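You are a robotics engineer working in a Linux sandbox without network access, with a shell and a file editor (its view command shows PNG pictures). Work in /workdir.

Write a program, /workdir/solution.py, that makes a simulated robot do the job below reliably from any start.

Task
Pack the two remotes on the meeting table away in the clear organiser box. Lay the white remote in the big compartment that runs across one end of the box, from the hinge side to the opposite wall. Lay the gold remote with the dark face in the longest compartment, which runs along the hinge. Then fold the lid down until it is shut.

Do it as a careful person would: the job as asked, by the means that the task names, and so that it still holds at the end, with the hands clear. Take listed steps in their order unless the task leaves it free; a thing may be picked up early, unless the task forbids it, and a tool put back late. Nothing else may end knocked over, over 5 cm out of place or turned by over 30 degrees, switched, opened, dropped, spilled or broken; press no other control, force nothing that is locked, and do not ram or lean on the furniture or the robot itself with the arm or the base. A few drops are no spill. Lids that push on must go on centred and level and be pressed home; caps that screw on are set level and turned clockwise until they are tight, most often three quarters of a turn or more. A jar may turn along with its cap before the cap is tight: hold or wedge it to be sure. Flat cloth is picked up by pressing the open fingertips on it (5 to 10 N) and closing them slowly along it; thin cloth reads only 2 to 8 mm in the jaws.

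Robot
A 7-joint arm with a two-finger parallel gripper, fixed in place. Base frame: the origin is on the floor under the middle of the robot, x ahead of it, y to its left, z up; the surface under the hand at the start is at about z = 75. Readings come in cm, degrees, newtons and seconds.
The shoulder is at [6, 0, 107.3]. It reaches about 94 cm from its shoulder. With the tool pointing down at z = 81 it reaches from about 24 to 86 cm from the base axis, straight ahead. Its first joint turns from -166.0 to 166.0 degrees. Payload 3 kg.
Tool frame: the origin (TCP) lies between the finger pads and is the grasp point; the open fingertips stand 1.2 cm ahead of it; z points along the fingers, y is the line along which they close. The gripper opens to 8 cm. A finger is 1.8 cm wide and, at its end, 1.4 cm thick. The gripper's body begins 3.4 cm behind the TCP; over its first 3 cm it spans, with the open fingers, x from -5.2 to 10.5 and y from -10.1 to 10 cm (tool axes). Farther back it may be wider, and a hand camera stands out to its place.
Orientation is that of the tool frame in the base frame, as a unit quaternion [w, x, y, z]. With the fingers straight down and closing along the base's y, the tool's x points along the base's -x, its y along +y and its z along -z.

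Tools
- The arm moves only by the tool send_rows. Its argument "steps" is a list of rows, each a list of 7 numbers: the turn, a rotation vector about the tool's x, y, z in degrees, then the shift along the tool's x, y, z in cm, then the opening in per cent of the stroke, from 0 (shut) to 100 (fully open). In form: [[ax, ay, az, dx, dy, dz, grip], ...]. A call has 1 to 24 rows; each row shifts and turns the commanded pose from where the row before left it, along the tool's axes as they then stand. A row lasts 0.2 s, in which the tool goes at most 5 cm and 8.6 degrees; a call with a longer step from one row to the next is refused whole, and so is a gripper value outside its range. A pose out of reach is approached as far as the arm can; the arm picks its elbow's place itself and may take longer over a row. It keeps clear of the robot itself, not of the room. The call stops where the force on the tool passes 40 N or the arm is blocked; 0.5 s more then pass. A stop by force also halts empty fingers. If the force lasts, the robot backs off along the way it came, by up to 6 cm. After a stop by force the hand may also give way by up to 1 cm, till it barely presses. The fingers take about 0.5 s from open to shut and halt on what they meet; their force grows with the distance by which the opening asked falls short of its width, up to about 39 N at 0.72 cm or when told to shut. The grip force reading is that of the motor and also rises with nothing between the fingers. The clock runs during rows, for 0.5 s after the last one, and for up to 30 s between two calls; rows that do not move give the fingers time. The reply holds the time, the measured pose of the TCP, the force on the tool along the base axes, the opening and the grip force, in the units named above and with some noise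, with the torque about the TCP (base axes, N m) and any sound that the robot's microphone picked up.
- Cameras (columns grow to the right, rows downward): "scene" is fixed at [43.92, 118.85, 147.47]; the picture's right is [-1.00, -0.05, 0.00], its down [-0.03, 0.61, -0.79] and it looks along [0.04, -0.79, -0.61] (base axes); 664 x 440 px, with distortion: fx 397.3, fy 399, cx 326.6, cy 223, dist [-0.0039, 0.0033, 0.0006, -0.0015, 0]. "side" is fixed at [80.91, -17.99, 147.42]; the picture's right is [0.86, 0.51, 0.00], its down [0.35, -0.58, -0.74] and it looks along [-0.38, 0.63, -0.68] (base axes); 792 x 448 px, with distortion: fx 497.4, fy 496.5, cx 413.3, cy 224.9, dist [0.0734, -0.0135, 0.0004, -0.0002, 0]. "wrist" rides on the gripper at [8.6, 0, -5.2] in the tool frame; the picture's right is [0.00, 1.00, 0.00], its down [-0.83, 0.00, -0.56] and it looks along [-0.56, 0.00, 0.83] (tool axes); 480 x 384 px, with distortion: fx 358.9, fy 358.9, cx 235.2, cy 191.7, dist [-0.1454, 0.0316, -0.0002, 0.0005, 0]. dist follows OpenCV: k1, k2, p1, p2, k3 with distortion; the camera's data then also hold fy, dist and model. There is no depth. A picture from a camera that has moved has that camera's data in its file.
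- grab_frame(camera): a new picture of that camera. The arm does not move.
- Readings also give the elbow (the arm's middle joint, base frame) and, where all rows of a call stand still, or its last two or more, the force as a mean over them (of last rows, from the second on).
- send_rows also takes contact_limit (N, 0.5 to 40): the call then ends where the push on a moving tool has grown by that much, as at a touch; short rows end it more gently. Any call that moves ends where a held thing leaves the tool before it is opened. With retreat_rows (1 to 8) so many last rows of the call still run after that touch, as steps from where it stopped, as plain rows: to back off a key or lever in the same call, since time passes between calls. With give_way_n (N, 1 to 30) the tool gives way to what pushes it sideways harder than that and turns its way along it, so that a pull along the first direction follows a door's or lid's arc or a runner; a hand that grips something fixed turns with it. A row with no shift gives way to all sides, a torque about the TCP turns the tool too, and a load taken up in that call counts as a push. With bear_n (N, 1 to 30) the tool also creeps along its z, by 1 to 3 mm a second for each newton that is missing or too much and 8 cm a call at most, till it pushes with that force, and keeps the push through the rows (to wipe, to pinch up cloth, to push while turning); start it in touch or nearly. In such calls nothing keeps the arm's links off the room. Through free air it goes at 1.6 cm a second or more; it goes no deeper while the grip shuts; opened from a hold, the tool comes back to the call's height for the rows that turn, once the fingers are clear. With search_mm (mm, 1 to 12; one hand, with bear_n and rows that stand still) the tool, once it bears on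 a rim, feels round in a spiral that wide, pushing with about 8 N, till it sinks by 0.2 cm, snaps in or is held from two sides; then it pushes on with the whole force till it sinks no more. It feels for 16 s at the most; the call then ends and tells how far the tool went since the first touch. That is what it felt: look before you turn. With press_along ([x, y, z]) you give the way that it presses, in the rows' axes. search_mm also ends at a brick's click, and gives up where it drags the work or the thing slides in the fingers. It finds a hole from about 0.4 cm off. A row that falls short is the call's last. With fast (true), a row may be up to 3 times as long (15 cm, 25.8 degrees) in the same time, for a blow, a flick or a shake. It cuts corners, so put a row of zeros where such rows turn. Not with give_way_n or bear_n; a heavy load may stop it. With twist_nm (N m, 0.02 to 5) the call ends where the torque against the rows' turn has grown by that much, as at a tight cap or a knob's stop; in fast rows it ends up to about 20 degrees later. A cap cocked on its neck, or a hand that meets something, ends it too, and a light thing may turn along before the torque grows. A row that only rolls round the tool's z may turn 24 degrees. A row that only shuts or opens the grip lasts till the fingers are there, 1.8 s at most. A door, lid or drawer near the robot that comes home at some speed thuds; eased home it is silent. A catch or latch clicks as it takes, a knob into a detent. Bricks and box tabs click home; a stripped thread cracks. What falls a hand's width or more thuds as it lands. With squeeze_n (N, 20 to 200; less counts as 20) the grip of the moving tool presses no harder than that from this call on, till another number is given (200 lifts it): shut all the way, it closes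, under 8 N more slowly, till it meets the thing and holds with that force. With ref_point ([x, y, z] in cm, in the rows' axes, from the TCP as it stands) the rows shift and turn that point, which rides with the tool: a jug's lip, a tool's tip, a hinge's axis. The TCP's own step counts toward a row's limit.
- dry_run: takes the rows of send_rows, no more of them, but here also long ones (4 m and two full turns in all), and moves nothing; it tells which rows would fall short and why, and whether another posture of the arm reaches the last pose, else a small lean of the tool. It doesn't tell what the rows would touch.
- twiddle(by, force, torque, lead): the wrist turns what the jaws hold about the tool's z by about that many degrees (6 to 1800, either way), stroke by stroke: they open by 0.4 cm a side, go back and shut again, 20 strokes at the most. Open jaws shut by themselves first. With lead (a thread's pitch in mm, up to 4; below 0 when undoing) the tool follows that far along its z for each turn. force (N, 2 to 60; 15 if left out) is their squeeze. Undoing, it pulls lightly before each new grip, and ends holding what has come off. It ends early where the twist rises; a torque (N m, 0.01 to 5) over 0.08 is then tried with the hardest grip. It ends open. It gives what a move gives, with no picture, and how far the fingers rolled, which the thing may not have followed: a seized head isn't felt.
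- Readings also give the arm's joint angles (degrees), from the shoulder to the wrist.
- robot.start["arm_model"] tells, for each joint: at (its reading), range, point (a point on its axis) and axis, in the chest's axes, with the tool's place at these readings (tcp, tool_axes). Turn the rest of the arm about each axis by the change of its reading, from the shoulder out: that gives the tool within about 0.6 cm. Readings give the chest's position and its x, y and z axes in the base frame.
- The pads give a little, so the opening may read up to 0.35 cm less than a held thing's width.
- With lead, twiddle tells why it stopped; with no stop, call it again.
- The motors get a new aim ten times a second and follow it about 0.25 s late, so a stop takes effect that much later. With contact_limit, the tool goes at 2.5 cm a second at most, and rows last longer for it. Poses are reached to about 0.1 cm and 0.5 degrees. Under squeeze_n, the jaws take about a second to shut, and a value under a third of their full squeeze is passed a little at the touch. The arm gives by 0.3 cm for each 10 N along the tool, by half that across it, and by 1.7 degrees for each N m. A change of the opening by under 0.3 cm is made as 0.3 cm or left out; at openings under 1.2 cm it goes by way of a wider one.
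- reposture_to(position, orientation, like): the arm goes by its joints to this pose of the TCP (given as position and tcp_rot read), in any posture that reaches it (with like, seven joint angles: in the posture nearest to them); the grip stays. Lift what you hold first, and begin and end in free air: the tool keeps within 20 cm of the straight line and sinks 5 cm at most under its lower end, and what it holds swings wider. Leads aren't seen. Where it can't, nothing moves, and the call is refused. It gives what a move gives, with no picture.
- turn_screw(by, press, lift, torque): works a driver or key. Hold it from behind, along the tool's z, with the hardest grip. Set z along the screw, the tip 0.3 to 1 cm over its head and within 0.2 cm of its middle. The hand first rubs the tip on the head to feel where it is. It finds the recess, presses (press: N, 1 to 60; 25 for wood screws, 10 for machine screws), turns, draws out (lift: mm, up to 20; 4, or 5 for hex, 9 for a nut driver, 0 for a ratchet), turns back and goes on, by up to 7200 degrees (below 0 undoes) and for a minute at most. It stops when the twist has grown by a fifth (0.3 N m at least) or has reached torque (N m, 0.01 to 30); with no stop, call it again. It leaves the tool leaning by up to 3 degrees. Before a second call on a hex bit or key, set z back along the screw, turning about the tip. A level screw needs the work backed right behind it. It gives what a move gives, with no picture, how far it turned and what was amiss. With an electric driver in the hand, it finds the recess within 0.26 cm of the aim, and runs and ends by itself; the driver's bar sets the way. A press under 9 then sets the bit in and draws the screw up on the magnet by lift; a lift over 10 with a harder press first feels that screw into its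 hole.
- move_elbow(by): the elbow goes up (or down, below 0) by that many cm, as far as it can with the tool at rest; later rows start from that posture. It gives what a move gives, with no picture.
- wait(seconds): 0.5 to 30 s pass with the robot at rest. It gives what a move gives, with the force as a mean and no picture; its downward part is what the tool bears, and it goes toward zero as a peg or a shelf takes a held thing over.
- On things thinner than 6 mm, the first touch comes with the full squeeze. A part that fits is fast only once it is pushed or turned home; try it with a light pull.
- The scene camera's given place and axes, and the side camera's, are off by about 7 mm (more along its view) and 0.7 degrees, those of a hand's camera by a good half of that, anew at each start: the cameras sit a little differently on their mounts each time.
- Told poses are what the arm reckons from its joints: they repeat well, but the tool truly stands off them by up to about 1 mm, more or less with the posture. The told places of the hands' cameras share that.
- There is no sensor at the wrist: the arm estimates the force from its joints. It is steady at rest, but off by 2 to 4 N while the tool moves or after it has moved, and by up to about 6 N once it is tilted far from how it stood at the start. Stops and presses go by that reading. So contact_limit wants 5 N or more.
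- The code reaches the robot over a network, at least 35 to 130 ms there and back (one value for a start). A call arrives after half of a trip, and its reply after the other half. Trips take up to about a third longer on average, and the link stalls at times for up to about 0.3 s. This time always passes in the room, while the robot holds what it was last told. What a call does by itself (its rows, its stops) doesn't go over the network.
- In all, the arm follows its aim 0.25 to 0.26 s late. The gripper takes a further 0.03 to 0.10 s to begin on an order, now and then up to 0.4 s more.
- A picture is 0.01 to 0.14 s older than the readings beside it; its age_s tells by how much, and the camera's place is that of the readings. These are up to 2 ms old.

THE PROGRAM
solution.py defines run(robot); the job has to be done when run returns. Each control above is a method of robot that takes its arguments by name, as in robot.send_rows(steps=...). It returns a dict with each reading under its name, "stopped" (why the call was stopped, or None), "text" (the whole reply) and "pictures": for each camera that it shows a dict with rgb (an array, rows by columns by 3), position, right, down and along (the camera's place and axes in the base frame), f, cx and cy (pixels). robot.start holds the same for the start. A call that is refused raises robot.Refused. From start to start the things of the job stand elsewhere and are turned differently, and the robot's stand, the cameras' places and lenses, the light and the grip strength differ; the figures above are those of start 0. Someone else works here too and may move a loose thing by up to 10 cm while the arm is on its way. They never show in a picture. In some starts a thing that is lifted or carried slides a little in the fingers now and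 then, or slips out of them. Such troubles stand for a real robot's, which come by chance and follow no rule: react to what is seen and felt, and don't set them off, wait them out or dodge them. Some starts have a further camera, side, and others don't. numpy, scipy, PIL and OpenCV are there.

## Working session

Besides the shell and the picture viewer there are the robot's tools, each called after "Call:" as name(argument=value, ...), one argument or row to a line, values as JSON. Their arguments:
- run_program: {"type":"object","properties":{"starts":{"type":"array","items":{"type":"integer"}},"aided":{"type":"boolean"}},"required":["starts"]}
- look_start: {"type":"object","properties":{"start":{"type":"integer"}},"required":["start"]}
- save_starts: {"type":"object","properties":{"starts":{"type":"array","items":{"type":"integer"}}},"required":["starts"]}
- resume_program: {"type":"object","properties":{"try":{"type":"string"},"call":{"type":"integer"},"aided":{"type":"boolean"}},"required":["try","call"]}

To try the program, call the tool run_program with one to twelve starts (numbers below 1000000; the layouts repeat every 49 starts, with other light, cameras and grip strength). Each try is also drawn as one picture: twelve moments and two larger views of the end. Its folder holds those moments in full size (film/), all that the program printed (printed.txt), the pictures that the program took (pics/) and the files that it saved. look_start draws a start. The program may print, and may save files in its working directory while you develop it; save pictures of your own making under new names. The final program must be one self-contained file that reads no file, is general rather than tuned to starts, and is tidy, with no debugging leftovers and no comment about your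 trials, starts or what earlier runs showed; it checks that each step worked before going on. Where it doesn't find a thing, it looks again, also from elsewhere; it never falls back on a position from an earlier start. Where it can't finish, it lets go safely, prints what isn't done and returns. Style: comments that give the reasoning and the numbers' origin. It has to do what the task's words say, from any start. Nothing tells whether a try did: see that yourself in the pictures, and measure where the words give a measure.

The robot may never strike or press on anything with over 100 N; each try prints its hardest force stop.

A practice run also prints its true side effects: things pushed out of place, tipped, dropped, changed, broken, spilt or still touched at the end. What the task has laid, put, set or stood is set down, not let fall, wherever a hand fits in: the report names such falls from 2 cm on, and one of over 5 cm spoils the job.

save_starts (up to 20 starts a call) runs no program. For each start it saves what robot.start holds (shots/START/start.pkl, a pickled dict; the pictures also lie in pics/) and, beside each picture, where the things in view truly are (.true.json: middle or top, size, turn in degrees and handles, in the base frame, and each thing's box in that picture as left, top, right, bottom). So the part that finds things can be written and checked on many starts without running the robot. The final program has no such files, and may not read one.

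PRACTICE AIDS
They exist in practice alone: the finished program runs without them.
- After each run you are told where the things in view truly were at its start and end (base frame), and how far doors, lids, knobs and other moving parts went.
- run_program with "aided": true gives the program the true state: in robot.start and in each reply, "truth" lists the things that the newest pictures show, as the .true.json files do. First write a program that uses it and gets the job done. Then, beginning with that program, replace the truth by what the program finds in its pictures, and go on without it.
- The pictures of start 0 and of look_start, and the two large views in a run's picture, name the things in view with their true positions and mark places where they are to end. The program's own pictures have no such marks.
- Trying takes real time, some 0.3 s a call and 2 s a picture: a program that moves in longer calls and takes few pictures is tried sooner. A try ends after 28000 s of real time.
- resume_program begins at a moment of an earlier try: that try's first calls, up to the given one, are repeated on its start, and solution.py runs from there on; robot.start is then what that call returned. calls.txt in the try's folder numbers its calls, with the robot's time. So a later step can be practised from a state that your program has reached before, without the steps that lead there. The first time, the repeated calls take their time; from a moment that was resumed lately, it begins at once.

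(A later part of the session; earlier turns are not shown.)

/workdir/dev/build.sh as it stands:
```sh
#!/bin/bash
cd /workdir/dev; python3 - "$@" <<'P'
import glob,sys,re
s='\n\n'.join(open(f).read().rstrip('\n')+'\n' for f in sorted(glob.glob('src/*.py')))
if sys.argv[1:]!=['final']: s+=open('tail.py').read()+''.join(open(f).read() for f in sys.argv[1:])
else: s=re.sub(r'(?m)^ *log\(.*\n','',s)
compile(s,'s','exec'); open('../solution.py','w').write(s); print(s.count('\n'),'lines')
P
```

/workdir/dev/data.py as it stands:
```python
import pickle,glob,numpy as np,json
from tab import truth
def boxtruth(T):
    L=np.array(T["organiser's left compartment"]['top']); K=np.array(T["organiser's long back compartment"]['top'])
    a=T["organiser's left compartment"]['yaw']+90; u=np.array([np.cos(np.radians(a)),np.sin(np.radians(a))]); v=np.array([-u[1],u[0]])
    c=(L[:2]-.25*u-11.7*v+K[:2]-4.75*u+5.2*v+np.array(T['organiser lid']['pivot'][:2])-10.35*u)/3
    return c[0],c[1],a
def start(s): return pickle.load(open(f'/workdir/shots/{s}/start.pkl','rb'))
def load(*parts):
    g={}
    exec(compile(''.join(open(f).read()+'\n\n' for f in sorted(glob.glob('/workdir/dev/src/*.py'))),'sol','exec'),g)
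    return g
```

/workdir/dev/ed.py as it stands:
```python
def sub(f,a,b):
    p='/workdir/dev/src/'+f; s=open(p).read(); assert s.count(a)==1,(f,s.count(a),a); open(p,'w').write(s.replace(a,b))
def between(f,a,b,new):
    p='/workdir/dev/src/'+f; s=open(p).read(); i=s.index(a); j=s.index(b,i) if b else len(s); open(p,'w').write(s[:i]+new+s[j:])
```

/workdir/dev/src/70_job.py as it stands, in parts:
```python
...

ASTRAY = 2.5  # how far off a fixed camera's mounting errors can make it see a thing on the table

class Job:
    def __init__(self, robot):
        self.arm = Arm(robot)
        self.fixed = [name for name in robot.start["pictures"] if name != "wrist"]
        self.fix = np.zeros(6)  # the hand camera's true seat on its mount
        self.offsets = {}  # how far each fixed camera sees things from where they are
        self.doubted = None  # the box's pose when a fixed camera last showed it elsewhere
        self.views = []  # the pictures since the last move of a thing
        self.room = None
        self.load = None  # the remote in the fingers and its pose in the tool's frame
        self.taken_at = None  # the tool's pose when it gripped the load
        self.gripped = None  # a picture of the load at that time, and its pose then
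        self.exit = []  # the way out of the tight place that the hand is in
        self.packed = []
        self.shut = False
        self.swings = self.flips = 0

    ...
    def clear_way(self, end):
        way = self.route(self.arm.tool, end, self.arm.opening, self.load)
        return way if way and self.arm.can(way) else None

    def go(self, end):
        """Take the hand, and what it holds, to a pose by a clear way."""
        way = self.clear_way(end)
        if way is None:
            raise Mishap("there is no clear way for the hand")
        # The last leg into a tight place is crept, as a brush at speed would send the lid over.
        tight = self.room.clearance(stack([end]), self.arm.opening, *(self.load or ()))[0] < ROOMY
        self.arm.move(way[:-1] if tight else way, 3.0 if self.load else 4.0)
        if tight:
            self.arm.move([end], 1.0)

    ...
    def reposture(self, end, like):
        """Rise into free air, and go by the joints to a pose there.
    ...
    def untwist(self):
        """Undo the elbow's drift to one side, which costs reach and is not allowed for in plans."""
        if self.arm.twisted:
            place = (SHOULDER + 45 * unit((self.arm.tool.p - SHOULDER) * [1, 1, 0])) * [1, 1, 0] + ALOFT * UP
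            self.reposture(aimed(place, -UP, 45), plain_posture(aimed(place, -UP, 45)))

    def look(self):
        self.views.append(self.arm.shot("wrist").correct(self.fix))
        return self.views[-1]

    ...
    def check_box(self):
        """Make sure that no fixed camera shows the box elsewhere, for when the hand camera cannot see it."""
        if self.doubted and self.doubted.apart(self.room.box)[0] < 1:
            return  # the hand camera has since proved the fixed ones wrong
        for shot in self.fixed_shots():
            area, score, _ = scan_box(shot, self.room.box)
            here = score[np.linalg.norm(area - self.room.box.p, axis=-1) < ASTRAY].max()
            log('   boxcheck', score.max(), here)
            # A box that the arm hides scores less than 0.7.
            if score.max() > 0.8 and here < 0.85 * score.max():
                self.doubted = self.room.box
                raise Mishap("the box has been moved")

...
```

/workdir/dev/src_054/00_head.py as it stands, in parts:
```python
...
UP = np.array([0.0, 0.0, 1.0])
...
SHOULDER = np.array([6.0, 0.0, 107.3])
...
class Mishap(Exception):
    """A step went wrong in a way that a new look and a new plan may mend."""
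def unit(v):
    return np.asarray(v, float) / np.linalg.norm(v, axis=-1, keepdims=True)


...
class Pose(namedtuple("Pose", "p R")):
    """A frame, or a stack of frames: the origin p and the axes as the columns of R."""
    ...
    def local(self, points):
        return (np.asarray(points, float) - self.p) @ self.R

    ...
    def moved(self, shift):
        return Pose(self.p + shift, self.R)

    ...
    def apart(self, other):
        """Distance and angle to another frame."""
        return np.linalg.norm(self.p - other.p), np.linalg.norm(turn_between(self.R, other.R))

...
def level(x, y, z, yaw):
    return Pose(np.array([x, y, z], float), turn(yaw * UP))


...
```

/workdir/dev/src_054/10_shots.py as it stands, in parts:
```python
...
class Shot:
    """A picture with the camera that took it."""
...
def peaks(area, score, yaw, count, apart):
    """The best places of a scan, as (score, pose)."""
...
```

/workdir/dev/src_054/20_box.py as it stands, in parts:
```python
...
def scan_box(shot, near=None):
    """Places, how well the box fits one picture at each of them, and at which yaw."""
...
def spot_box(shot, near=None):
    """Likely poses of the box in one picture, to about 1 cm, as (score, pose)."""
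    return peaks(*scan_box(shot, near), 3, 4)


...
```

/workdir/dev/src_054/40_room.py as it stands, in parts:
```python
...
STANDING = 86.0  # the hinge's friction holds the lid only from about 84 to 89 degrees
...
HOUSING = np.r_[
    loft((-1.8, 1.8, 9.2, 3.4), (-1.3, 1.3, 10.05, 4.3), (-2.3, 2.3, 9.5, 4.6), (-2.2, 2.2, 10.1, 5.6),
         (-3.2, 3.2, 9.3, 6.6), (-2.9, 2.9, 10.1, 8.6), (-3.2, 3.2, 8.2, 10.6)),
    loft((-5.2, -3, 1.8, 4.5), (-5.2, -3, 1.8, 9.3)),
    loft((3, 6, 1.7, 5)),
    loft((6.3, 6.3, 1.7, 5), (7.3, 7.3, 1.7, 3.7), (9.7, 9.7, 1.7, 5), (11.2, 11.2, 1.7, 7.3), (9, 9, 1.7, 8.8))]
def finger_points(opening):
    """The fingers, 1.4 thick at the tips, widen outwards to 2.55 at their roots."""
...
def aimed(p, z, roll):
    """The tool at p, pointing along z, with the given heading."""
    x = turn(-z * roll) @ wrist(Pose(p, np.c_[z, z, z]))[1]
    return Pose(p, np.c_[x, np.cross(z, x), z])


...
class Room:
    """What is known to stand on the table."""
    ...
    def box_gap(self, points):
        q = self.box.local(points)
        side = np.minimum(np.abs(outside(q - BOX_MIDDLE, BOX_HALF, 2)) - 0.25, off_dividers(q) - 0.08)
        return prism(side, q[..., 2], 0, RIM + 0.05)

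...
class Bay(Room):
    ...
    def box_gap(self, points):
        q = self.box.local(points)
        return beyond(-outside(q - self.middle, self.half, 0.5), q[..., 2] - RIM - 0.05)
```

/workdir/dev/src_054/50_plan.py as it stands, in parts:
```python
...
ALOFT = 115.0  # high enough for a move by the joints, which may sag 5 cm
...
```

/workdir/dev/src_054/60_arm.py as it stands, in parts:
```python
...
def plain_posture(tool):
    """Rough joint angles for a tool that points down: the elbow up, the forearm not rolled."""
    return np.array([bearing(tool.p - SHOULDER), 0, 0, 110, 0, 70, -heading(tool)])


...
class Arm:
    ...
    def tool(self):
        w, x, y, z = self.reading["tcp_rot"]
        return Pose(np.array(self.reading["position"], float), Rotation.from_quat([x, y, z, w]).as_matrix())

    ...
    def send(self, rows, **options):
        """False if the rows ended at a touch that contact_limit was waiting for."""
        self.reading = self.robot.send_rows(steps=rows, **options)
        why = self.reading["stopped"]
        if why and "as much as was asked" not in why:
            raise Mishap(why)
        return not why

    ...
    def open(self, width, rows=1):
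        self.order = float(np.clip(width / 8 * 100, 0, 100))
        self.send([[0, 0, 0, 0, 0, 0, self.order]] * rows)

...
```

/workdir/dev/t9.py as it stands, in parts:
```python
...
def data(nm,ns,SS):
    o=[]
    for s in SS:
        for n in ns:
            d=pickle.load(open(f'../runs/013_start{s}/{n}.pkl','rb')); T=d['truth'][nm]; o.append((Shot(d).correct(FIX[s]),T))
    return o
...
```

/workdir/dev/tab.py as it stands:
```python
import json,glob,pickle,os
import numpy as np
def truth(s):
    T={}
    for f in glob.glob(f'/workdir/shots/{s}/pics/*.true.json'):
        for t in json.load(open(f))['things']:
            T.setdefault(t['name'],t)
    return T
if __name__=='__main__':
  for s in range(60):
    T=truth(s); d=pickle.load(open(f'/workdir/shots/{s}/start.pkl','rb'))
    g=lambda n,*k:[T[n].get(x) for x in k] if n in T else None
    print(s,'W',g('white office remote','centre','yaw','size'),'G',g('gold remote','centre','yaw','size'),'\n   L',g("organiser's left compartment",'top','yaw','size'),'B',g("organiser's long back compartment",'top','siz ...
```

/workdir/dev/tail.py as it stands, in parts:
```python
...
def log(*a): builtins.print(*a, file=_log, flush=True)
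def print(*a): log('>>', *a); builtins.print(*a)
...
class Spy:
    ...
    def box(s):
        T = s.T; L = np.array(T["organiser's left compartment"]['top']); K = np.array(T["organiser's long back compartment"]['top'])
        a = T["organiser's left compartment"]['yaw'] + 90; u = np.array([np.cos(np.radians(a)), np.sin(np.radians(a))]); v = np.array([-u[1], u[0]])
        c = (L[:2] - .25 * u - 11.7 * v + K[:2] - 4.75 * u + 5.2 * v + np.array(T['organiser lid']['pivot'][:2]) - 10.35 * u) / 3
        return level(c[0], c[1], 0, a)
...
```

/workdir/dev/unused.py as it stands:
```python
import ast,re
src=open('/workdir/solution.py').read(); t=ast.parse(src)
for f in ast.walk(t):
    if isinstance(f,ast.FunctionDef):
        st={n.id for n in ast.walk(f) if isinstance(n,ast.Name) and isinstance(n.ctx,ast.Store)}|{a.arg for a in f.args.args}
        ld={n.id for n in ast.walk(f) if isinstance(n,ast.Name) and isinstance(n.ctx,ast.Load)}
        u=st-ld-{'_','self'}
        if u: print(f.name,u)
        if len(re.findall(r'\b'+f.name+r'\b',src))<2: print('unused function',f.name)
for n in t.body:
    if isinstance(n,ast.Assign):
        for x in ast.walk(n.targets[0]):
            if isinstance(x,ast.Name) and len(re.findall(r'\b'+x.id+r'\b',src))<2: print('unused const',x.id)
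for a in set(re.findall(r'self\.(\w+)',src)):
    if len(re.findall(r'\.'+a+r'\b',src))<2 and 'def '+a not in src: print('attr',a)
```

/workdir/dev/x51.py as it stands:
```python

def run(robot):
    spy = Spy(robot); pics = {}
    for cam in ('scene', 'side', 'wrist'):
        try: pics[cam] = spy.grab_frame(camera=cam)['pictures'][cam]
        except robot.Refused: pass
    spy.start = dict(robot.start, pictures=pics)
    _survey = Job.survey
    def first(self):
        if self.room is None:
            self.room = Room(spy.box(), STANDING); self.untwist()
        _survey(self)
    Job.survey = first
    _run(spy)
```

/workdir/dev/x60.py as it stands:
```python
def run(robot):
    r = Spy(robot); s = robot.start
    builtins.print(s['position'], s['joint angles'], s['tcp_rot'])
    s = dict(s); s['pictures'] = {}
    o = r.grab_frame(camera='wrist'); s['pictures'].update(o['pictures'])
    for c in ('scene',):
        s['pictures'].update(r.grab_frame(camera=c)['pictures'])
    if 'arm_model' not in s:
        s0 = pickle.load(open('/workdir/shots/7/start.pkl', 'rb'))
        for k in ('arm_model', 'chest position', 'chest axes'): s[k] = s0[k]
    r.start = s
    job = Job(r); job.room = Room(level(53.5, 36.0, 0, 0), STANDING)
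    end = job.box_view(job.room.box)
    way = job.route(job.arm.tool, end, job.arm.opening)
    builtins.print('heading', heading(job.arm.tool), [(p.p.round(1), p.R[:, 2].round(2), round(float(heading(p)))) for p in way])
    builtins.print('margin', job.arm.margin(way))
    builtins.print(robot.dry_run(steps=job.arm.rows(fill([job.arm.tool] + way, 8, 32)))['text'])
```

View /workdir/runs/055_start201/film.png

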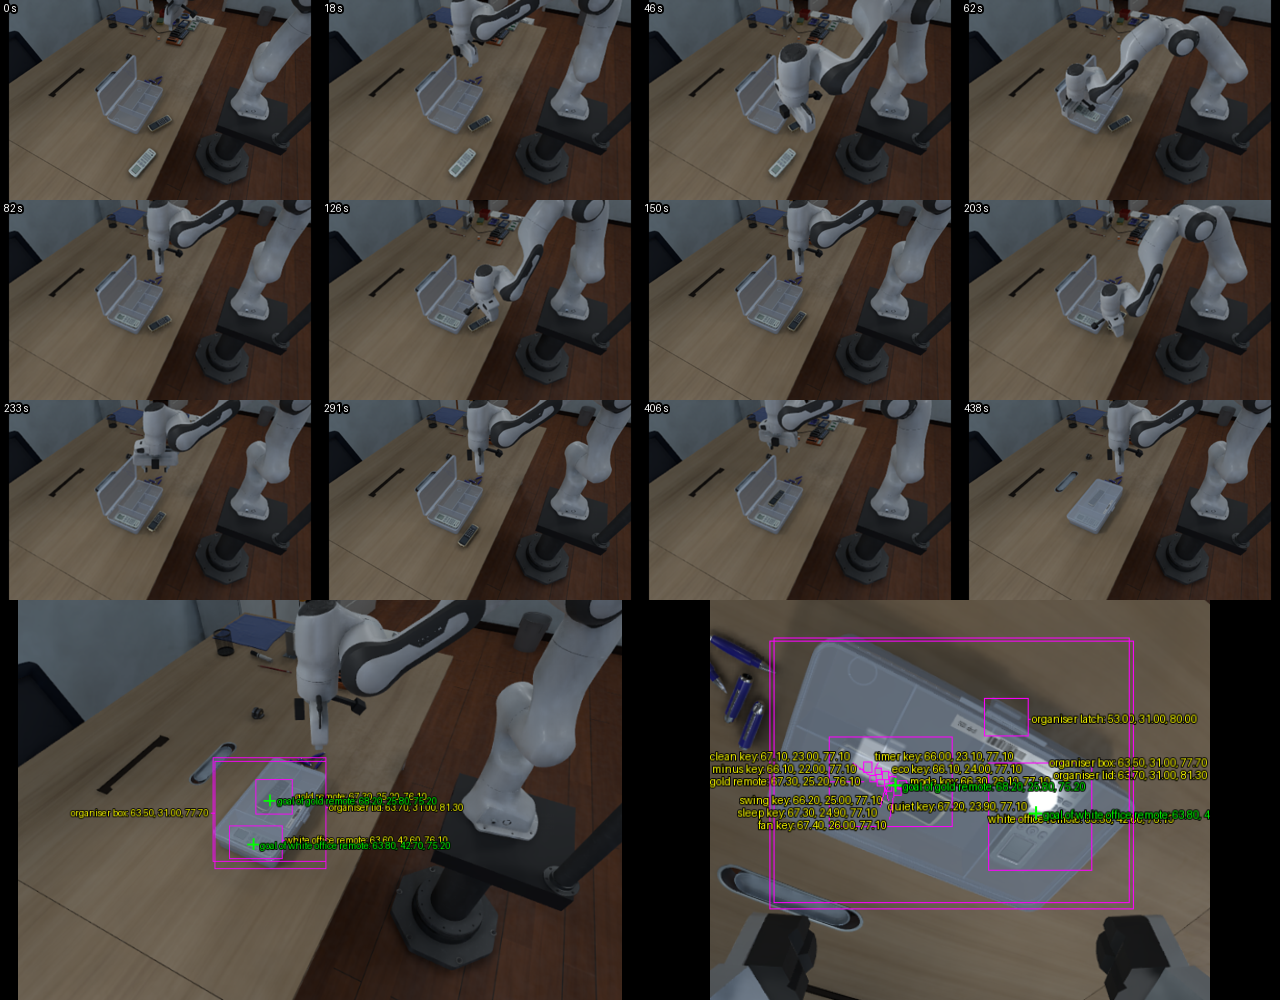

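```bash
cd /workdir/runs/055_start201; cat calls.txt | tr '\n' ';' | sed 's/ s /:/g; s/send_rows/R/g; s/grab_frame/G/g; s/dry_run/d/g' | cut -c1-3500; echo; ls pics | grep png | tr '\n' ' '; echo; ls ../055_start203/pics | grep png | tr '\n' ' '; cat pics/$(ls pics | grep wrist.json | head -1)
```

```text
1 0.8:R;2 0.8:G;3 0.9:G;4 8.4:R;5 8.4:G;6 12.9:R;7 13.0:G;8 18.0:R;9 19.8:R;10 19.8:G;11 20.9:d;12 23.9:R;13 24.8:R;14 24.8:G;15 27.7:G;16 27.8:G;17 39.5:d;18 41.7:R;19 41.8:G;20 43.9:d;21 46.0:d;22 46.9:R;23 47.1:d;24 48.8:R;25 48.9:G;26 50.6:R;27 52.6:R;28 54.1:R;29 54.1:G;30 55.7:R;31 55.8:G;32 55.8:G;33 56.8:G;34 57.3:d;35 60.1:R;36 61.7:R;37 61.7:G;38 65.0:R;39 66.4:R;40 68.0:R;41 68.3:d;42 70.7:R;43 71.9:R;44 72.0:G;45 75.7:G;46 75.7:G;47 81.9:d;48 83.3:R;49 83.4:G;50 84.9:d;51 88.3:R;52 88.3:G;53 118.4:d;54 120.5:d;55 121.7:R;56 121.8:d;57 126.2:R;58 126.3:G;59 128.0:R;60 129.8:R;61 131.3:R;62 131.3:G;63 132.9:R;64 133.0:G;65 133.1:G;66 134.3:G;67 135.0:d;68 136.6:R;69 137.3:R;70 137.7:d;71 142.7:R;72 144.9:R;73 146.0:R;74 146.1:G;75 149.7:G;76 149.8:G;77 156.6:d;78 157.8:R;79 157.8:G;80 159.4:d;81 162.8:R;82 162.9:G;83 192.9:d;84 193.0:d;85 194.0:R;86 194.1:d;87 198.5:R;88 198.6:G;89 199.7:R;90 201.5:R;91 203.5:R;92 205.2:R;93 206.8:R;94 206.9:d;95 211.9:R;96 214.5:R;97 215.7:R;98 215.7:G;99 219.0:G;100 219.1:G;101 226.1:d;102 227.4:R;103 227.5:G;104 229.2:d;105 232.6:R;106 232.7:G;107 262.7:d;108 262.8:d;109 263.8:R;110 263.9:d;111 267.7:R;112 267.8:G;113 268.9:R;114 270.4:R;115 272.6:R;116 277.4:R;117 279.0:R;118 279.1:d;119 284.1:R;120 285.8:R;121 287.0:R;122 287.1:G;123 290.5:G;124 290.6:G;125 297.1:d;126 298.7:R;127 298.8:G;128 300.2:d;129 303.6:R;130 303.7:G;131 332.2:d;132 334.3:d;133 335.1:R;134 335.2:d;135 337.4:R;136 337.5:G;137 339.2:R;138 341.1:R;139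 342.6:R;140 342.7:G;141 344.3:R;142 344.3:G;143 344.4:G;144 345.4:G;145 346.2:d;146 349.1:R;147 350.5:R;148 350.6:G;149 354.0:R;150 355.4:R;151 357.1:R;152 357.4:d;153 360.3:R;154 361.3:R;155 361.4:G;156 364.6:G;157 364.7:G;158 372.0:d;159 373.8:R;160 373.8:G;161 375.3:d;162 378.9:R;163 378.9:G;164 406.1:d;165 408.0:R;166 409.5:reposture_to;167 409.6:G;168 409.7:G;169 410.8:d;170 411.7:R;171 412.9:R;172 414.7:R;173 419.7:R;174 424.1:R;175 429.0:R;176 430.2:R;177 430.3:d;178 432.5:R;179 435.1:reposture_to;180 435.2:d;181 437.4:R;182 438.3:R;183 438.4:G;

000_scene.png 000_side.png 000_wrist.png 002_scene.png 003_side.png 006_wrist.png 008_wrist.png 012_wrist.png 017_wrist.png 018_scene.png 019_side.png 023_wrist.png 030_wrist.png 035_wrist.png 037_scene.png 038_side.png 039_wrist.png 044_wrist.png 052_wrist.png 053_scene.png 054_side.png 058_wrist.png 062_wrist.png 070_wrist.png 074_wrist.png 077_scene.png 078_side.png 079_wrist.png 088_wrist.png 089_scene.png 090_side.png 094_wrist.png 097_wrist.png 104_wrist.png 116_wrist.png 117_scene.png 118_side.png 121_wrist.png 125_wrist.png 132_wrist.png 143_wrist.png 144_scene.png 145_side.png 148_wrist.png 151_wrist.png 158_wrist.png 162_wrist.png 164_scene.png 165_side.png 166_wrist.png 170_wrist.png 177_wrist.png 178_scene.png 179_side.png 182_wrist.png 185_wrist.png 190_scene.png 191_side.png 207_wrist.png 
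000_scene.png 000_side.png 000_wrist.png 002_scene.png 003_side.png 006_wrist.png 008_wrist.png 012_wrist.png 017_wrist.png 018_scene.png 019_side.png 023_wrist.png 032_wrist.png 037_wrist.png 039_scene.png 040_side.png 041_wrist.png 053_wrist.png 054_scene.png 055_side.png 059_wrist.png 067_wrist.png 072_wrist.png 083_wrist.png 084_scene.png 085_side.png 089_wrist.png 096_wrist.png 101_wrist.png 103_scene.png 104_side.png 118_wrist.png 119_scene.png 120_side.png 124_wrist.png 131_wrist.png 135_wrist.png 137_wrist.png 142_wrist.png 146_wrist.png 152_wrist.png {"position": [45.26, 2.59, 122.42], "right": [-0.0005, 1.0, 0.001], "down": [0.826, -0.0, 0.5637], "along": [0.5637, 0.0011, -0.826], "f": 358.9, "cx": 235.2, "cy": 191.7, "fy": 358.9, "dist": [-0.1454, 0.0316, -0.0002, 0.0005, 0], "model": "radial", "age_s": 0.043}
```

```bash
cd /workdir/dev; export OMP_NUM_THREADS=1 OPENBLAS_NUM_THREADS=1; cat > x61.py <<'P'

def run(robot):
    r = Spy(robot); s = robot.start
    builtins.print(s['position'], s['joint angles'], s['tcp_rot'], s['ft_force'], s['text'][:600])
    for c in ('scene', 'side', 'wrist'): r.grab_frame(camera=c)
    w, x, y, z = s['tcp_rot']; tool = Pose(np.array(s['position']), Rotation.from_quat([x, y, z, w]).as_matrix())
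    G = r.T['gold remote']; builtins.print(G)
    B = r.box(); builtins.print('tool in box', B.local(tool.p), B.R.T @ tool.R[:, 2], 'gold', B.local(G['centre']))
    pts = tool(finger_points(0)); builtins.print('lowest finger point', B.local(pts[pts[:, 2].argmin()]))
    builtins.print('box gap', Room(B, STANDING).box_gap(tool(np.r_[HOUSING, finger_points(0)])).min(), 'housing z', tool(HOUSING)[:, 2].min())
P
./build.sh x61.py
cat > t62.py <<'P'
import data,json,numpy as np,cv2,sys
g=data.load(); globals().update(g)
np.set_printoptions(precision=2,suppress=True,linewidth=200)
def rd(f):
    d=json.load(open(f+'.json')); d['rgb']=cv2.imread(f+'.png')[...,::-1]; return Shot(d)
R='../runs/055_start203/pics/'; box=level(53.48,36.0,0,0)
for cam,fs in (('scene',['002','039','103']),('side',['003','040','104'])):
    off=None
    for f in fs:
        s=rd(R+f+'_'+cam)
        if off is None:
            close=[p.p-box.p for _,p in spot_box(s,box) if p.apart(box)[0]<ASTRAY]; off=close[0] if close else np.zeros(3)
        s.eye=s.eye.moved(-off)
        area,score,yaw=scan_box(s,box); here=score[np.linalg.norm(area-box.p,axis=-1)<ASTRAY].max()
        print(cam,f,off,round(here,2),[(round(sc,2),(p.p-box.p)[:2].round(1).tolist(),round(float(p.yaw))) for sc,p in peaks(area,score,yaw,3,2)])
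P
python3 t62.py
```

```text
1755 lines
scene 002 [ 1.2 -0.   0. ] 1.01 [(1.01, [-0.0, -0.0], 0), (0.87, [-2.1, -0.0], 0), (0.71, [-4.5, -0.0], 0)]
scene 039 [ 1.2 -0.   0. ] 0.73 [(0.73, [-2.1, -0.0], 0), (0.6, [-0.0, -0.0], 0), (0.54, [-4.2, 0.3], 2)]
scene 103 [ 1.2 -0.   0. ] 1.0 [(1.0, [-0.0, 0.3], 0), (0.86, [-2.1, 0.3], 2), (0.71, [-4.5, -0.0], 0)]
side 003 [0. 0. 0.] 0.45 [(0.96, [-0.0, 3.0], 0), (0.76, [-2.1, 3.0], 0), (0.68, [-4.2, 3.0], 0)]
side 040 [0. 0. 0.] 0.4 [(0.55, [-4.8, 3.0], 0), (0.52, [-0.3, 3.0], 0), (0.49, [-4.5, 5.7], 0)]
side 104 [0. 0. 0.] 0.42 [(0.95, [-0.0, 3.0], 0), (0.74, [-2.1, 3.0], 0), (0.64, [-4.2, 3.0], 0)]
```

Call:
resume_program(
  try="055_start201",
  call=91,
  aided=true,
)

```text
start 201: the program ran to its end; ended at 204 s after 3 calls; force stops 0; side effects: remote d is still touched; picture: runs/057_start201/film.png
truly, at the start (base frame, cm): white office remote middle [44.0, 60.0, 75.9], turned -14.0 degrees; organiser's left compartment top [63.7, 42.7, 75.2], turned -90.0 degrees; gold remote middle [46.1, 36.2, 75.9], turned -31.0 degrees; organiser's long back compartment top [68.2, 25.8, 75.2], turned -90.0 degrees; organiser lid middle [74.1, 31.0, 90.4], turned to 86.0 degrees (shut 0.0, open 191.0); organiser latch middle [72.0, 31.0, 101.0], turned to 26.0 degrees (shut 0.0, open 80.0); pen barrel middle [61.1, 5.9, 75.6], turned 176.0 degrees; pen barrel middle [63.7, 2.1, 75.6], turned 146.0 degrees; pen cap middle [66.1, 6.5, 75.8], turned 81.0 degrees; pen cap middle [68.1, 8.8, 75.8], turned -96.0 degrees
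truly, at the end (base frame, cm): white office remote middle [63.5, 42.5, 76.1], turned -90.0 degrees; organiser's left compartment top [63.7, 42.7, 75.2], turned -90.0 degrees; gold remote middle [48.3, 35.3, 75.9], turned -7.0 degrees; organiser's long back compartment top [68.2, 25.8, 75.2], turned -90.0 degrees; organiser lid middle [74.1, 31.0, 90.4], turned to 86.0 degrees (shut 0.0, open 191.0); power key middle [49.5, 36.1, 76.9], slid to -0.0 (shut 0.0, open 0.1); mode key middle [47.2, 36.3, 76.9], slid to -0.0 (shut 0.0, open 0.1); turbo key middle [49.4, 34.9, 76.9], slid to -0.0 (shut 0.0, open 0.1); light key middle [49.3, 34.0, 76.9], slid to -0.0 (shut 0.0, open 0.1); battery cover middle [59.2, 42.5, 75.3], slid to 0.0 (shut 0.0, open 5.4); organiser box middle [63.5, 31.0, 77.7], turned -90.0 degrees; organiser latch middle [72.0, 31.0, 101.0], turned to 26.0 degrees (shut 0.0, open 80.0); pen cap middle [68.1, 8.8, 75.8], turned -96.0 degrees; pen barrel middle [61.1, 5.9, 75.6], turned 176.0 degrees; pen cap middle [66.1, 6.5, 75.8], turned 81.0 degrees; pen barrel middle [63.7, 2.1, 75.6], turned 146.0 degrees
truly, parts that move: organiser lid turns from 0 (shut) to 191 (open) degrees: 86 at the start, 86 to 86 on the way, 86 at the end; organiser latch turns from 0 (shut) to 80 (open) degrees: 26 at the start, 26 to 26 on the way, 26 at the end; mode key slides from 0 (shut) to 1 (open) mm: -0 at the start, -0 to -0 on the way, -0 at the end; power key slides from 0 (shut) to 1 (open) mm: -0 at the start, -0 to -0 on the way, -0 at the end; minus key slides from 0 (shut) to 1 (open) mm: -0 at the start, -0 to -0 on the way, -0 at the end; turbo key slides from 0 (shut) to 1 (open) mm: -0 at the start, -0 to -0 on the way, -0 at the end; light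 key slides from 0 (shut) to 1 (open) mm: -0 at the start, -0 to -0 on the way, -0 at the end; battery cover slides from 0 (shut) to 54 (open) mm: 0 at the start, 0 to 0 on the way, 0 at the end
[49.02, 40.75, 78.09] [27.0, 36.3, 15.7, 116.0, -18.5, 30.1, -177.4] [0.0, 0.894, 0.449, 0.0] [-0.5, -1.4, 2.6] t: 203.5
position: [49.02, 40.75, 78.09]
tcp_rot: [0.0, 0.894, 0.449, 0.0]
ft_force: [-0.5, -1.4, 2.6]
moment: [0.16, -0.03, -0.02]
grip_width: 0.0
gripper_force: 21.4
joint angles: [27.0, 36.3, 15.7, 116.0, -18.5, 30.1, -177.4]
elbow: [27.39, 13.4, 128.09]
joints allow a turn about the tool's z of: [350.0, -50.0]
chest position: [0.01, 0.01, 107.31]
chest axes: [[1.0, 0.0, 0.0], [0.0, 1.0, 0.0], [0.0, 0.0, 1.0]]
stopped in row 7: the force on the tool changed by as much as was asked; the commanded pose now lies on the row's line, as far along as the tool got
{'name': 'gold remote', 'centre': [48.3, 35.3, 75.9], 'size': [4.7, 13.7, 1.8], 'yaw': -7.0, 'tilt': 0, 'foot_top_z': [75.0, 76.8]}
tool in box [-14.43   9.75  78.09] [ 0.  0. -1.] gold [-15.15   4.3   75.9 ]
lowest finger point [-14.97   9.03  76.89]
box gap 1.0000000000000142 housing z 81.49000000000001
```

Call:
resume_program(
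  try="055_start201",
  call=92,
  aided=true,
)

```text
start 201: the program ran to its end; ended at 205 s after 3 calls; force stops 1, the hardest at 40 N; side effects: none; picture: runs/058_start201/film.png
truly, at the start (base frame, cm): white office remote middle [44.0, 60.0, 75.9], turned -14.0 degrees; organiser's left compartment top [63.7, 42.7, 75.2], turned -90.0 degrees; gold remote middle [46.1, 36.2, 75.9], turned -31.0 degrees; organiser's long back compartment top [68.2, 25.8, 75.2], turned -90.0 degrees; organiser lid middle [74.1, 31.0, 90.4], turned to 86.0 degrees (shut 0.0, open 191.0); organiser latch middle [72.0, 31.0, 101.0], turned to 26.0 degrees (shut 0.0, open 80.0); pen barrel middle [61.1, 5.9, 75.6], turned 176.0 degrees; pen barrel middle [63.7, 2.1, 75.6], turned 146.0 degrees; pen cap middle [66.1, 6.5, 75.8], turned 81.0 degrees; pen cap middle [68.1, 8.8, 75.8], turned -96.0 degrees
truly, at the end (base frame, cm): white office remote middle [63.5, 42.5, 76.1], turned -90.0 degrees; organiser's left compartment top [63.7, 42.7, 75.2], turned -90.0 degrees; gold remote middle [48.4, 35.5, 75.9], turned -7.0 degrees; organiser's long back compartment top [68.2, 25.8, 75.2], turned -90.0 degrees; organiser lid middle [74.1, 31.0, 90.4], turned to 86.0 degrees (shut 0.0, open 191.0); power key middle [49.6, 36.2, 76.9], slid to -0.0 (shut 0.0, open 0.1); mode key middle [47.3, 36.5, 76.9], slid to -0.0 (shut 0.0, open 0.1); turbo key middle [49.5, 35.1, 76.9], slid to -0.0 (shut 0.0, open 0.1); battery cover middle [59.2, 42.5, 75.3], slid to 0.0 (shut 0.0, open 5.4); organiser box middle [63.5, 31.0, 77.7], turned -90.0 degrees; organiser latch middle [72.0, 31.0, 101.0], turned to 26.0 degrees (shut 0.0, open 80.0); pen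 cap middle [68.1, 8.8, 75.8], turned -96.0 degrees; pen barrel middle [61.1, 5.9, 75.6], turned 176.0 degrees; pen cap middle [66.1, 6.5, 75.8], turned 81.0 degrees; pen barrel middle [63.7, 2.1, 75.6], turned 146.0 degrees
truly, parts that move: organiser lid turns from 0 (shut) to 191 (open) degrees: 86 at the start, 86 to 86 on the way, 86 at the end; organiser latch turns from 0 (shut) to 80 (open) degrees: 26 at the start, 26 to 26 on the way, 26 at the end; fan key slides from 0 (shut) to 1 (open) mm: -0 at the start, -0 to -0 on the way, -0 at the end; power key slides from 0 (shut) to 1 (open) mm: -0 at the start, -0 to -0 on the way, -0 at the end; sleep key slides from 0 (shut) to 1 (open) mm: -0 at the start, -0 to -0 on the way, -0 at the end; turbo key slides from 0 (shut) to 1 (open) mm: -0 at the start, -0 to -0 on the way, -0 at the end; quiet key slides from 0 (shut) to 1 (open) mm: -0 at the start, -0 to -0 on the way, -0 at the end; light key slides from 0 (shut) to 1 (open) mm: -0 at the start, -0 to -0 on the way, -0 at the end
[49.11, 41.17, 78.09] [27.2, 36.7, 15.8, 115.2, -18.6, 30.5, -177.2] [0.0, 0.894, 0.449, 0.0] [-1.1, -1.5, 0.9] t: 205.2
position: [49.11, 41.17, 78.09]
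tcp_rot: [0.0, 0.894, 0.449, 0.0]
ft_force: [-1.1, -1.5, 0.9]
moment: [0.2, -0.05, -0.05]
grip_width: 0.0
gripper_force: 0.0
joint angles: [27.2, 36.7, 15.8, 115.2, -18.6, 30.5, -177.2]
elbow: [27.39, 13.5, 127.89]
joints allow a turn about the tool's z of: [340.0, -50.0]
chest position: [0.01, 0.01, 107.31]
chest axes: [[1.0, 0.0, 0.0], [0.0, 1.0, 0.0], [0.0, 0.0, 1.0]]
stops so far: 1, the hardest at 40 N
stopped in row 7: the force on the tool passed its limit at 40 N (the readings are from after the stop); the commanded pose is now the measured one
{'name': 'gold remote', 'centre': [48.4, 35.5, 75.9], 'size': [4.7, 13.7, 1.8], 'yaw': -7.0, 'tilt': 0, 'foot_top_z': [75.0, 76.8]}
tool in box [-14.34  10.17  78.09] [ 0.  0. -1.] gold [-15.05   4.5   75.9 ]
lowest finger point [-14.88   9.45  76.89]
box gap 1.0000000000000142 housing z 81.49000000000001
```

```bash
cd /workdir/dev; cat > x62.py <<'P'

def run(robot):
    s = robot.start; P = builtins.print
    w, x, y, z = s['tcp_rot']; R = Rotation.from_quat([x, y, z, w]).as_matrix()
    d = R.T @ (unit([0.09, 0.42, 0]) * 0.6)
    def send(rows, **k):
        o = robot.send_rows(steps=[[0, 0, 0, *map(float, r), 0] for r in rows], **k)
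        P(len(rows), k.keys(), o['position'], o['ft_force'], o['moment'], (o['stopped'] or '')[:60]); return o
    kw = dict(bear_n=8, press_along=[0, 0, 1])
    for n in (0, 1, 2, 3, 5):
        send([np.zeros(3)] * 4 + [d] * n, **kw)
        send([[0, 0, -0.5]] * 3)
        if n: send([-d * 0.3] * n)
        send([[0, 0, 0.3]] * 9, contact_limit=7)
P
./build.sh x62.py
```

```text
1759 lines
```

Call:
resume_program(
  try="055_start201",
  call=91,
  aided=true,
)

```text
start 201: the program ran to its end; ended at 232 s after 19 calls; force stops 0; side effects: remote d is still touched; picture: runs/059_start201/film.png
truly, at the start (base frame, cm): white office remote middle [44.0, 60.0, 75.9], turned -14.0 degrees; organiser's left compartment top [63.7, 42.7, 75.2], turned -90.0 degrees; gold remote middle [46.1, 36.2, 75.9], turned -31.0 degrees; organiser's long back compartment top [68.2, 25.8, 75.2], turned -90.0 degrees; organiser lid middle [74.1, 31.0, 90.4], turned to 86.0 degrees (shut 0.0, open 191.0); organiser latch middle [72.0, 31.0, 101.0], turned to 26.0 degrees (shut 0.0, open 80.0); pen barrel middle [61.1, 5.9, 75.6], turned 176.0 degrees; pen barrel middle [63.7, 2.1, 75.6], turned 146.0 degrees; pen cap middle [66.1, 6.5, 75.8], turned 81.0 degrees; pen cap middle [68.1, 8.8, 75.8], turned -96.0 degrees
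truly, at the end (base frame, cm): white office remote middle [63.5, 42.5, 76.1], turned -90.0 degrees; organiser's left compartment top [63.7, 42.7, 75.2], turned -90.0 degrees; gold remote middle [50.0, 41.8, 75.9], turned -7.0 degrees; organiser lid middle [74.1, 31.0, 90.4], turned to 86.0 degrees (shut 0.0, open 191.0); fan key middle [50.1, 42.7, 76.9], slid to -0.0 (shut 0.0, open 0.1); power key middle [51.3, 42.6, 76.9], slid to -0.0 (shut 0.0, open 0.1); sleep key middle [50.0, 41.5, 76.9], slid to -0.0 (shut 0.0, open 0.1); turbo key middle [51.1, 41.4, 76.9], slid to -0.0 (shut 0.0, open 0.1); quiet key middle [49.9, 40.6, 76.9], slid to -0.0 (shut 0.0, open 0.1); light key middle [51.0, 40.5, 76.9], slid to -0.0 (shut 0.0, open 0.1); clean key middle [49.8, 39.7, 76.9], slid to -0.0 (shut 0.0, open 0.1); lock key middle [50.9, 39.5, 76.9], slid to -0.0 (shut 0.0, open 0.1); plus key middle [50.5, 38.5, 76.9], slid to -0.0 (shut 0.0, open 0.1); organiser box middle [63.5, 31.0, 77.7], turned -90.0 degrees; organiser latch middle [72.0, 31.0, 101.0], turned to 26.0 degrees (shut 0.0, open 80.0); pen cap middle [68.1, 8.8, 75.8], turned -96.0 degrees
truly, parts that move: organiser lid turns from 0 (shut) to 191 (open) degrees: 86 at the start, 86 to 86 on the way, 86 at the end; organiser latch turns from 0 (shut) to 80 (open) degrees: 26 at the start, 26 to 26 on the way, 26 at the end; fan key slides from 0 (shut) to 1 (open) mm: -0 at the start, -0 to -0 on the way, -0 at the end; power key slides from 0 (shut) to 1 (open) mm: -0 at the start, -0 to -0 on the way, -0 at the end; sleep key slides from 0 (shut) to 1 (open) mm: -0 at the start, -0 to -0 on the way, -0 at the end; turbo key slides from 0 (shut) to 1 (open) mm: -0 at the start, -0 to -0 on the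 way, -0 at the end; quiet key slides from 0 (shut) to 1 (open) mm: -0 at the start, -0 to -0 on the way, -0 at the end; light key slides from 0 (shut) to 1 (open) mm: -0 at the start, -0 to -0 on the way, -0 at the end
4 dict_keys(['bear_n', 'press_along']) [49.03, 40.76, 78.08] [0.3, -1.2, 5.7] [0.13, -0.03, -0.02] 
3 dict_keys([]) [49.06, 40.69, 79.34] [-1.9, 2.0, -0.6] [-0.22, -0.22, -0.1] 
9 dict_keys(['contact_limit']) [49.05, 40.8, 78.1] [-0.4, 0.7, 1.4] [-0.1, -0.1, -0.02] stopped in row 6: the force on the tool changed by as much a
5 dict_keys(['bear_n', 'press_along']) [49.2, 41.31, 78.09] [-0.5, -1.5, 7.6] [-0.04, -0.09, 0.06] 
3 dict_keys([]) [49.19, 41.29, 79.3] [-0.7, 0.6, -0.7] [-0.05, -0.07, -0.12] 
1 dict_keys([]) [49.14, 41.15, 79.32] [-0.4, 1.0, 0.3] [-0.11, -0.01, -0.11] 
9 dict_keys(['contact_limit']) [49.14, 41.16, 78.09] [-0.7, 0.5, 2.1] [-0.05, -0.13, -0.06] stopped in row 6: the force on the tool changed by as much a
6 dict_keys(['bear_n', 'press_along']) [49.4, 42.3, 78.1] [-0.3, -4.2, 8.0] [0.15, 0.0, -0.1] 
3 dict_keys([]) [49.35, 42.28, 79.27] [-0.6, 0.2, -2.6] [0.01, -0.19, -0.11] 
2 dict_keys([]) [49.32, 41.99, 79.25] [-1.1, 1.1, -1.8] [-0.15, -0.29, -0.03] 
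9 dict_keys(['contact_limit']) [49.3, 41.97, 78.1] [-1.3, -1.0, 1.4] [0.05, -0.28, 0.02] stopped in row 6: the force on the tool changed by as much a
7 dict_keys(['bear_n', 'press_along']) [49.72, 43.76, 78.11] [-1.2, -4.0, 7.8] [0.11, 0.05, -0.22] 
3 dict_keys([]) [49.69, 43.77, 79.17] [-0.5, 1.0, -1.4] [-0.15, -0.03, -0.08] 
3 dict_keys([]) [49.61, 43.27, 79.21] [0.3, 1.8, -0.7] [-0.12, 0.07, 0.01] 
9 dict_keys(['contact_limit']) [49.53, 43.29, 78.1] [-0.3, -0.4, 2.7] [0.07, -0.07, 0.0] stopped in row 6: the force on the tool changed by as much a
9 dict_keys(['bear_n', 'press_along']) [50.26, 46.23, 78.1] [-0.2, -2.8, 8.7] [-0.04, -0.06, -0.16] 
3 dict_keys([]) [50.16, 46.14, 79.26] [-0.6, 0.0, -1.4] [-0.04, -0.02, -0.1] 
5 dict_keys([]) [49.96, 45.33, 79.26] [-0.8, 1.2, -1.5] [-0.12, -0.07, -0.04] 
9 dict_keys(['contact_limit']) [50.0, 45.37, 78.11] [0.9, -0.2, 1.6] [0.05, 0.18, -0.09] stopped in row 6: the force on the tool changed by as much a
```

```bash
cd /workdir/dev; python3 - <<'P'
from ed import *
sub('70_job.py','''ASTRAY = 2.5  #''','''ASTRAY = 4.0  #''')
sub('70_job.py','''            here = score[np.linalg.norm(area - self.room.box.p, axis=-1) < ASTRAY].max()
            log('   boxcheck', score.max(), here)
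            # A box that the arm hides scores less than 0.7.
''','''            # A wall's foot shows up to 2.5 from its rim, and may pass for it.  A hidden box scores under 0.7.
            here = score[np.linalg.norm(area - self.room.box.p, axis=-1) < 2.5].max()
            log('   boxcheck', score.max(), here)
''')
sub('70_job.py','''        way = self.clear_way(end)
        if way is None:
            raise Mishap("there is no clear way for the hand")
''','''        way = self.clear_way(end)
        if way is None:  # the arm may have worked itself up against its joints' ends
            self.untwist()
            way = self.clear_way(end)
        if way is None:
            raise Mishap("there is no clear way for the hand")
''')
between('70_job.py','''        """Undo the elbow's drift''','''    def look(self)''','''        """Undo the arm's drift from its plain posture, which costs reach and is not allowed for in plans."""
        place = (SHOULDER + 45 * unit((self.arm.tool.p - SHOULDER) * [1, 1, 0])) * [1, 1, 0] + ALOFT * UP
        self.reposture(aimed(place, -UP, 45), plain_posture(aimed(place, -UP, 45)))

''')
sub('70_job.py','''        self.views = []
        self.untwist()
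''','''        self.views = []
        if self.arm.twisted:
            self.untwist()
''')
P
grep -n "untwist" src/*; ./build.sh x51.py
```

```text
src/70_job.py:36:            self.untwist()
src/70_job.py:83:    def untwist(self):
src/70_job.py:166:            self.untwist()
1762 lines
```

Call:
resume_program(
  try="055_start203",
  call=133,
  aided=true,
)

```text
start 203: the program ran to its end; ended at 288 s after 41 calls; force stops 0; side effects: gold remote was let fall 4 cm into its place; picture: runs/060_start203/film.png
truly, at the start (base frame, cm): white office remote middle [62.2, 67.4, 75.9], turned 126.0 degrees; organiser's left compartment top [53.7, 47.7, 75.2], turned -90.0 degrees; gold remote middle [33.4, 15.6, 75.9], turned -143.0 degrees; organiser's long back compartment top [58.2, 30.8, 75.2], turned -90.0 degrees; organiser lid middle [64.1, 36.0, 90.4], turned to 86.0 degrees (shut 0.0, open 191.0); organiser latch middle [62.0, 36.0, 101.0], turned to 26.0 degrees (shut 0.0, open 80.0); minus key middle [32.1, 18.8, 76.9], slid to -0.0 (shut 0.0, open 0.1); plus key middle [30.7, 17.7, 76.9], slid to -0.0 (shut 0.0, open 0.1); pen barrel middle [51.2, 10.9, 75.6], turned 176.0 degrees
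truly, at the end (base frame, cm): white office remote middle [53.3, 46.9, 76.1], turned 93.0 degrees; organiser's left compartment top [53.8, 47.7, 75.2], turned -90.0 degrees; gold remote middle [58.1, 32.7, 76.1], turned 175.0 degrees; organiser's long back compartment top [58.2, 30.8, 75.2], turned -90.0 degrees; organiser lid middle [53.7, 36.0, 81.3], turned to -0.0 degrees (shut 0.0, open 191.0); organiser latch middle [43.0, 36.0, 80.0], turned to 26.0 degrees (shut 0.0, open 80.0); organiser box middle [53.5, 36.0, 77.7], turned -90.0 degrees; power key middle [56.8, 32.0, 77.1], slid to -0.0 (shut 0.0, open 0.1); turbo key middle [56.9, 33.1, 77.1], slid to -0.0 (shut 0.0, open 0.1); light key middle [57.0, 34.1, 77.1], slid to -0.0 (shut 0.0, open 0.1); fan key middle [58.0, 31.9, 77.1], slid to -0.0 (shut 0.0, open 0.1); lock key middle [57.1, 35.0, 77.1], slid to -0.0 (shut 0.0, open 0.1); sleep key middle [58.1, 33.0, 77.1], slid to -0.0 (shut 0.0, open 0.1); plus key middle [57.5, 36.1, 77.1], slid to -0.0 (shut 0.0, open 0.1); mode key middle [59.1, 31.8, 77.1], slid to -0.0 (shut 0.0, open 0.1); timer key middle [59.4, 34.8, 77.1], slid to -0.0 (shut 0.0, open 0.1)
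truly, parts that move: organiser lid turns from 0 (shut) to 191 (open) degrees: 86 at the start, -0 to 86 on the way, -0 at the end; organiser latch turns from 0 (shut) to 80 (open) degrees: 26 at the start, 26 to 26 on the way, 26 at the end; minus key slides from 0 (shut) to 1 (open) mm: -0 at the start, -0 to -0 on the way, -0 at the end; plus key slides from 0 (shut) to 1 (open) mm: -0 at the start, -0 to -0 on the way, -0 at the end; lock key slides from 0 (shut) to 1 (open) mm: -0 at the start, -0 to -0 on the way, -0 at the end; clean key slides from 0 (shut) to 1 (open) mm: -0 at the start, -0 to -0 on the way, -0 at the end; light key slides from 0 (shut) to 1 (open) mm: -0 at the start, -0 to -0 on the way, -0 at the end; quiet key slides from 0 (shut) to 1 (open) mm: -0 at the start, -0 to -0 on the way, -0 at the end
```

```bash
cd /workdir/dev; ./build.sh final; python3 unused.py
```

```text
1677 lines
unused function __call__
unused function __matmul__
```

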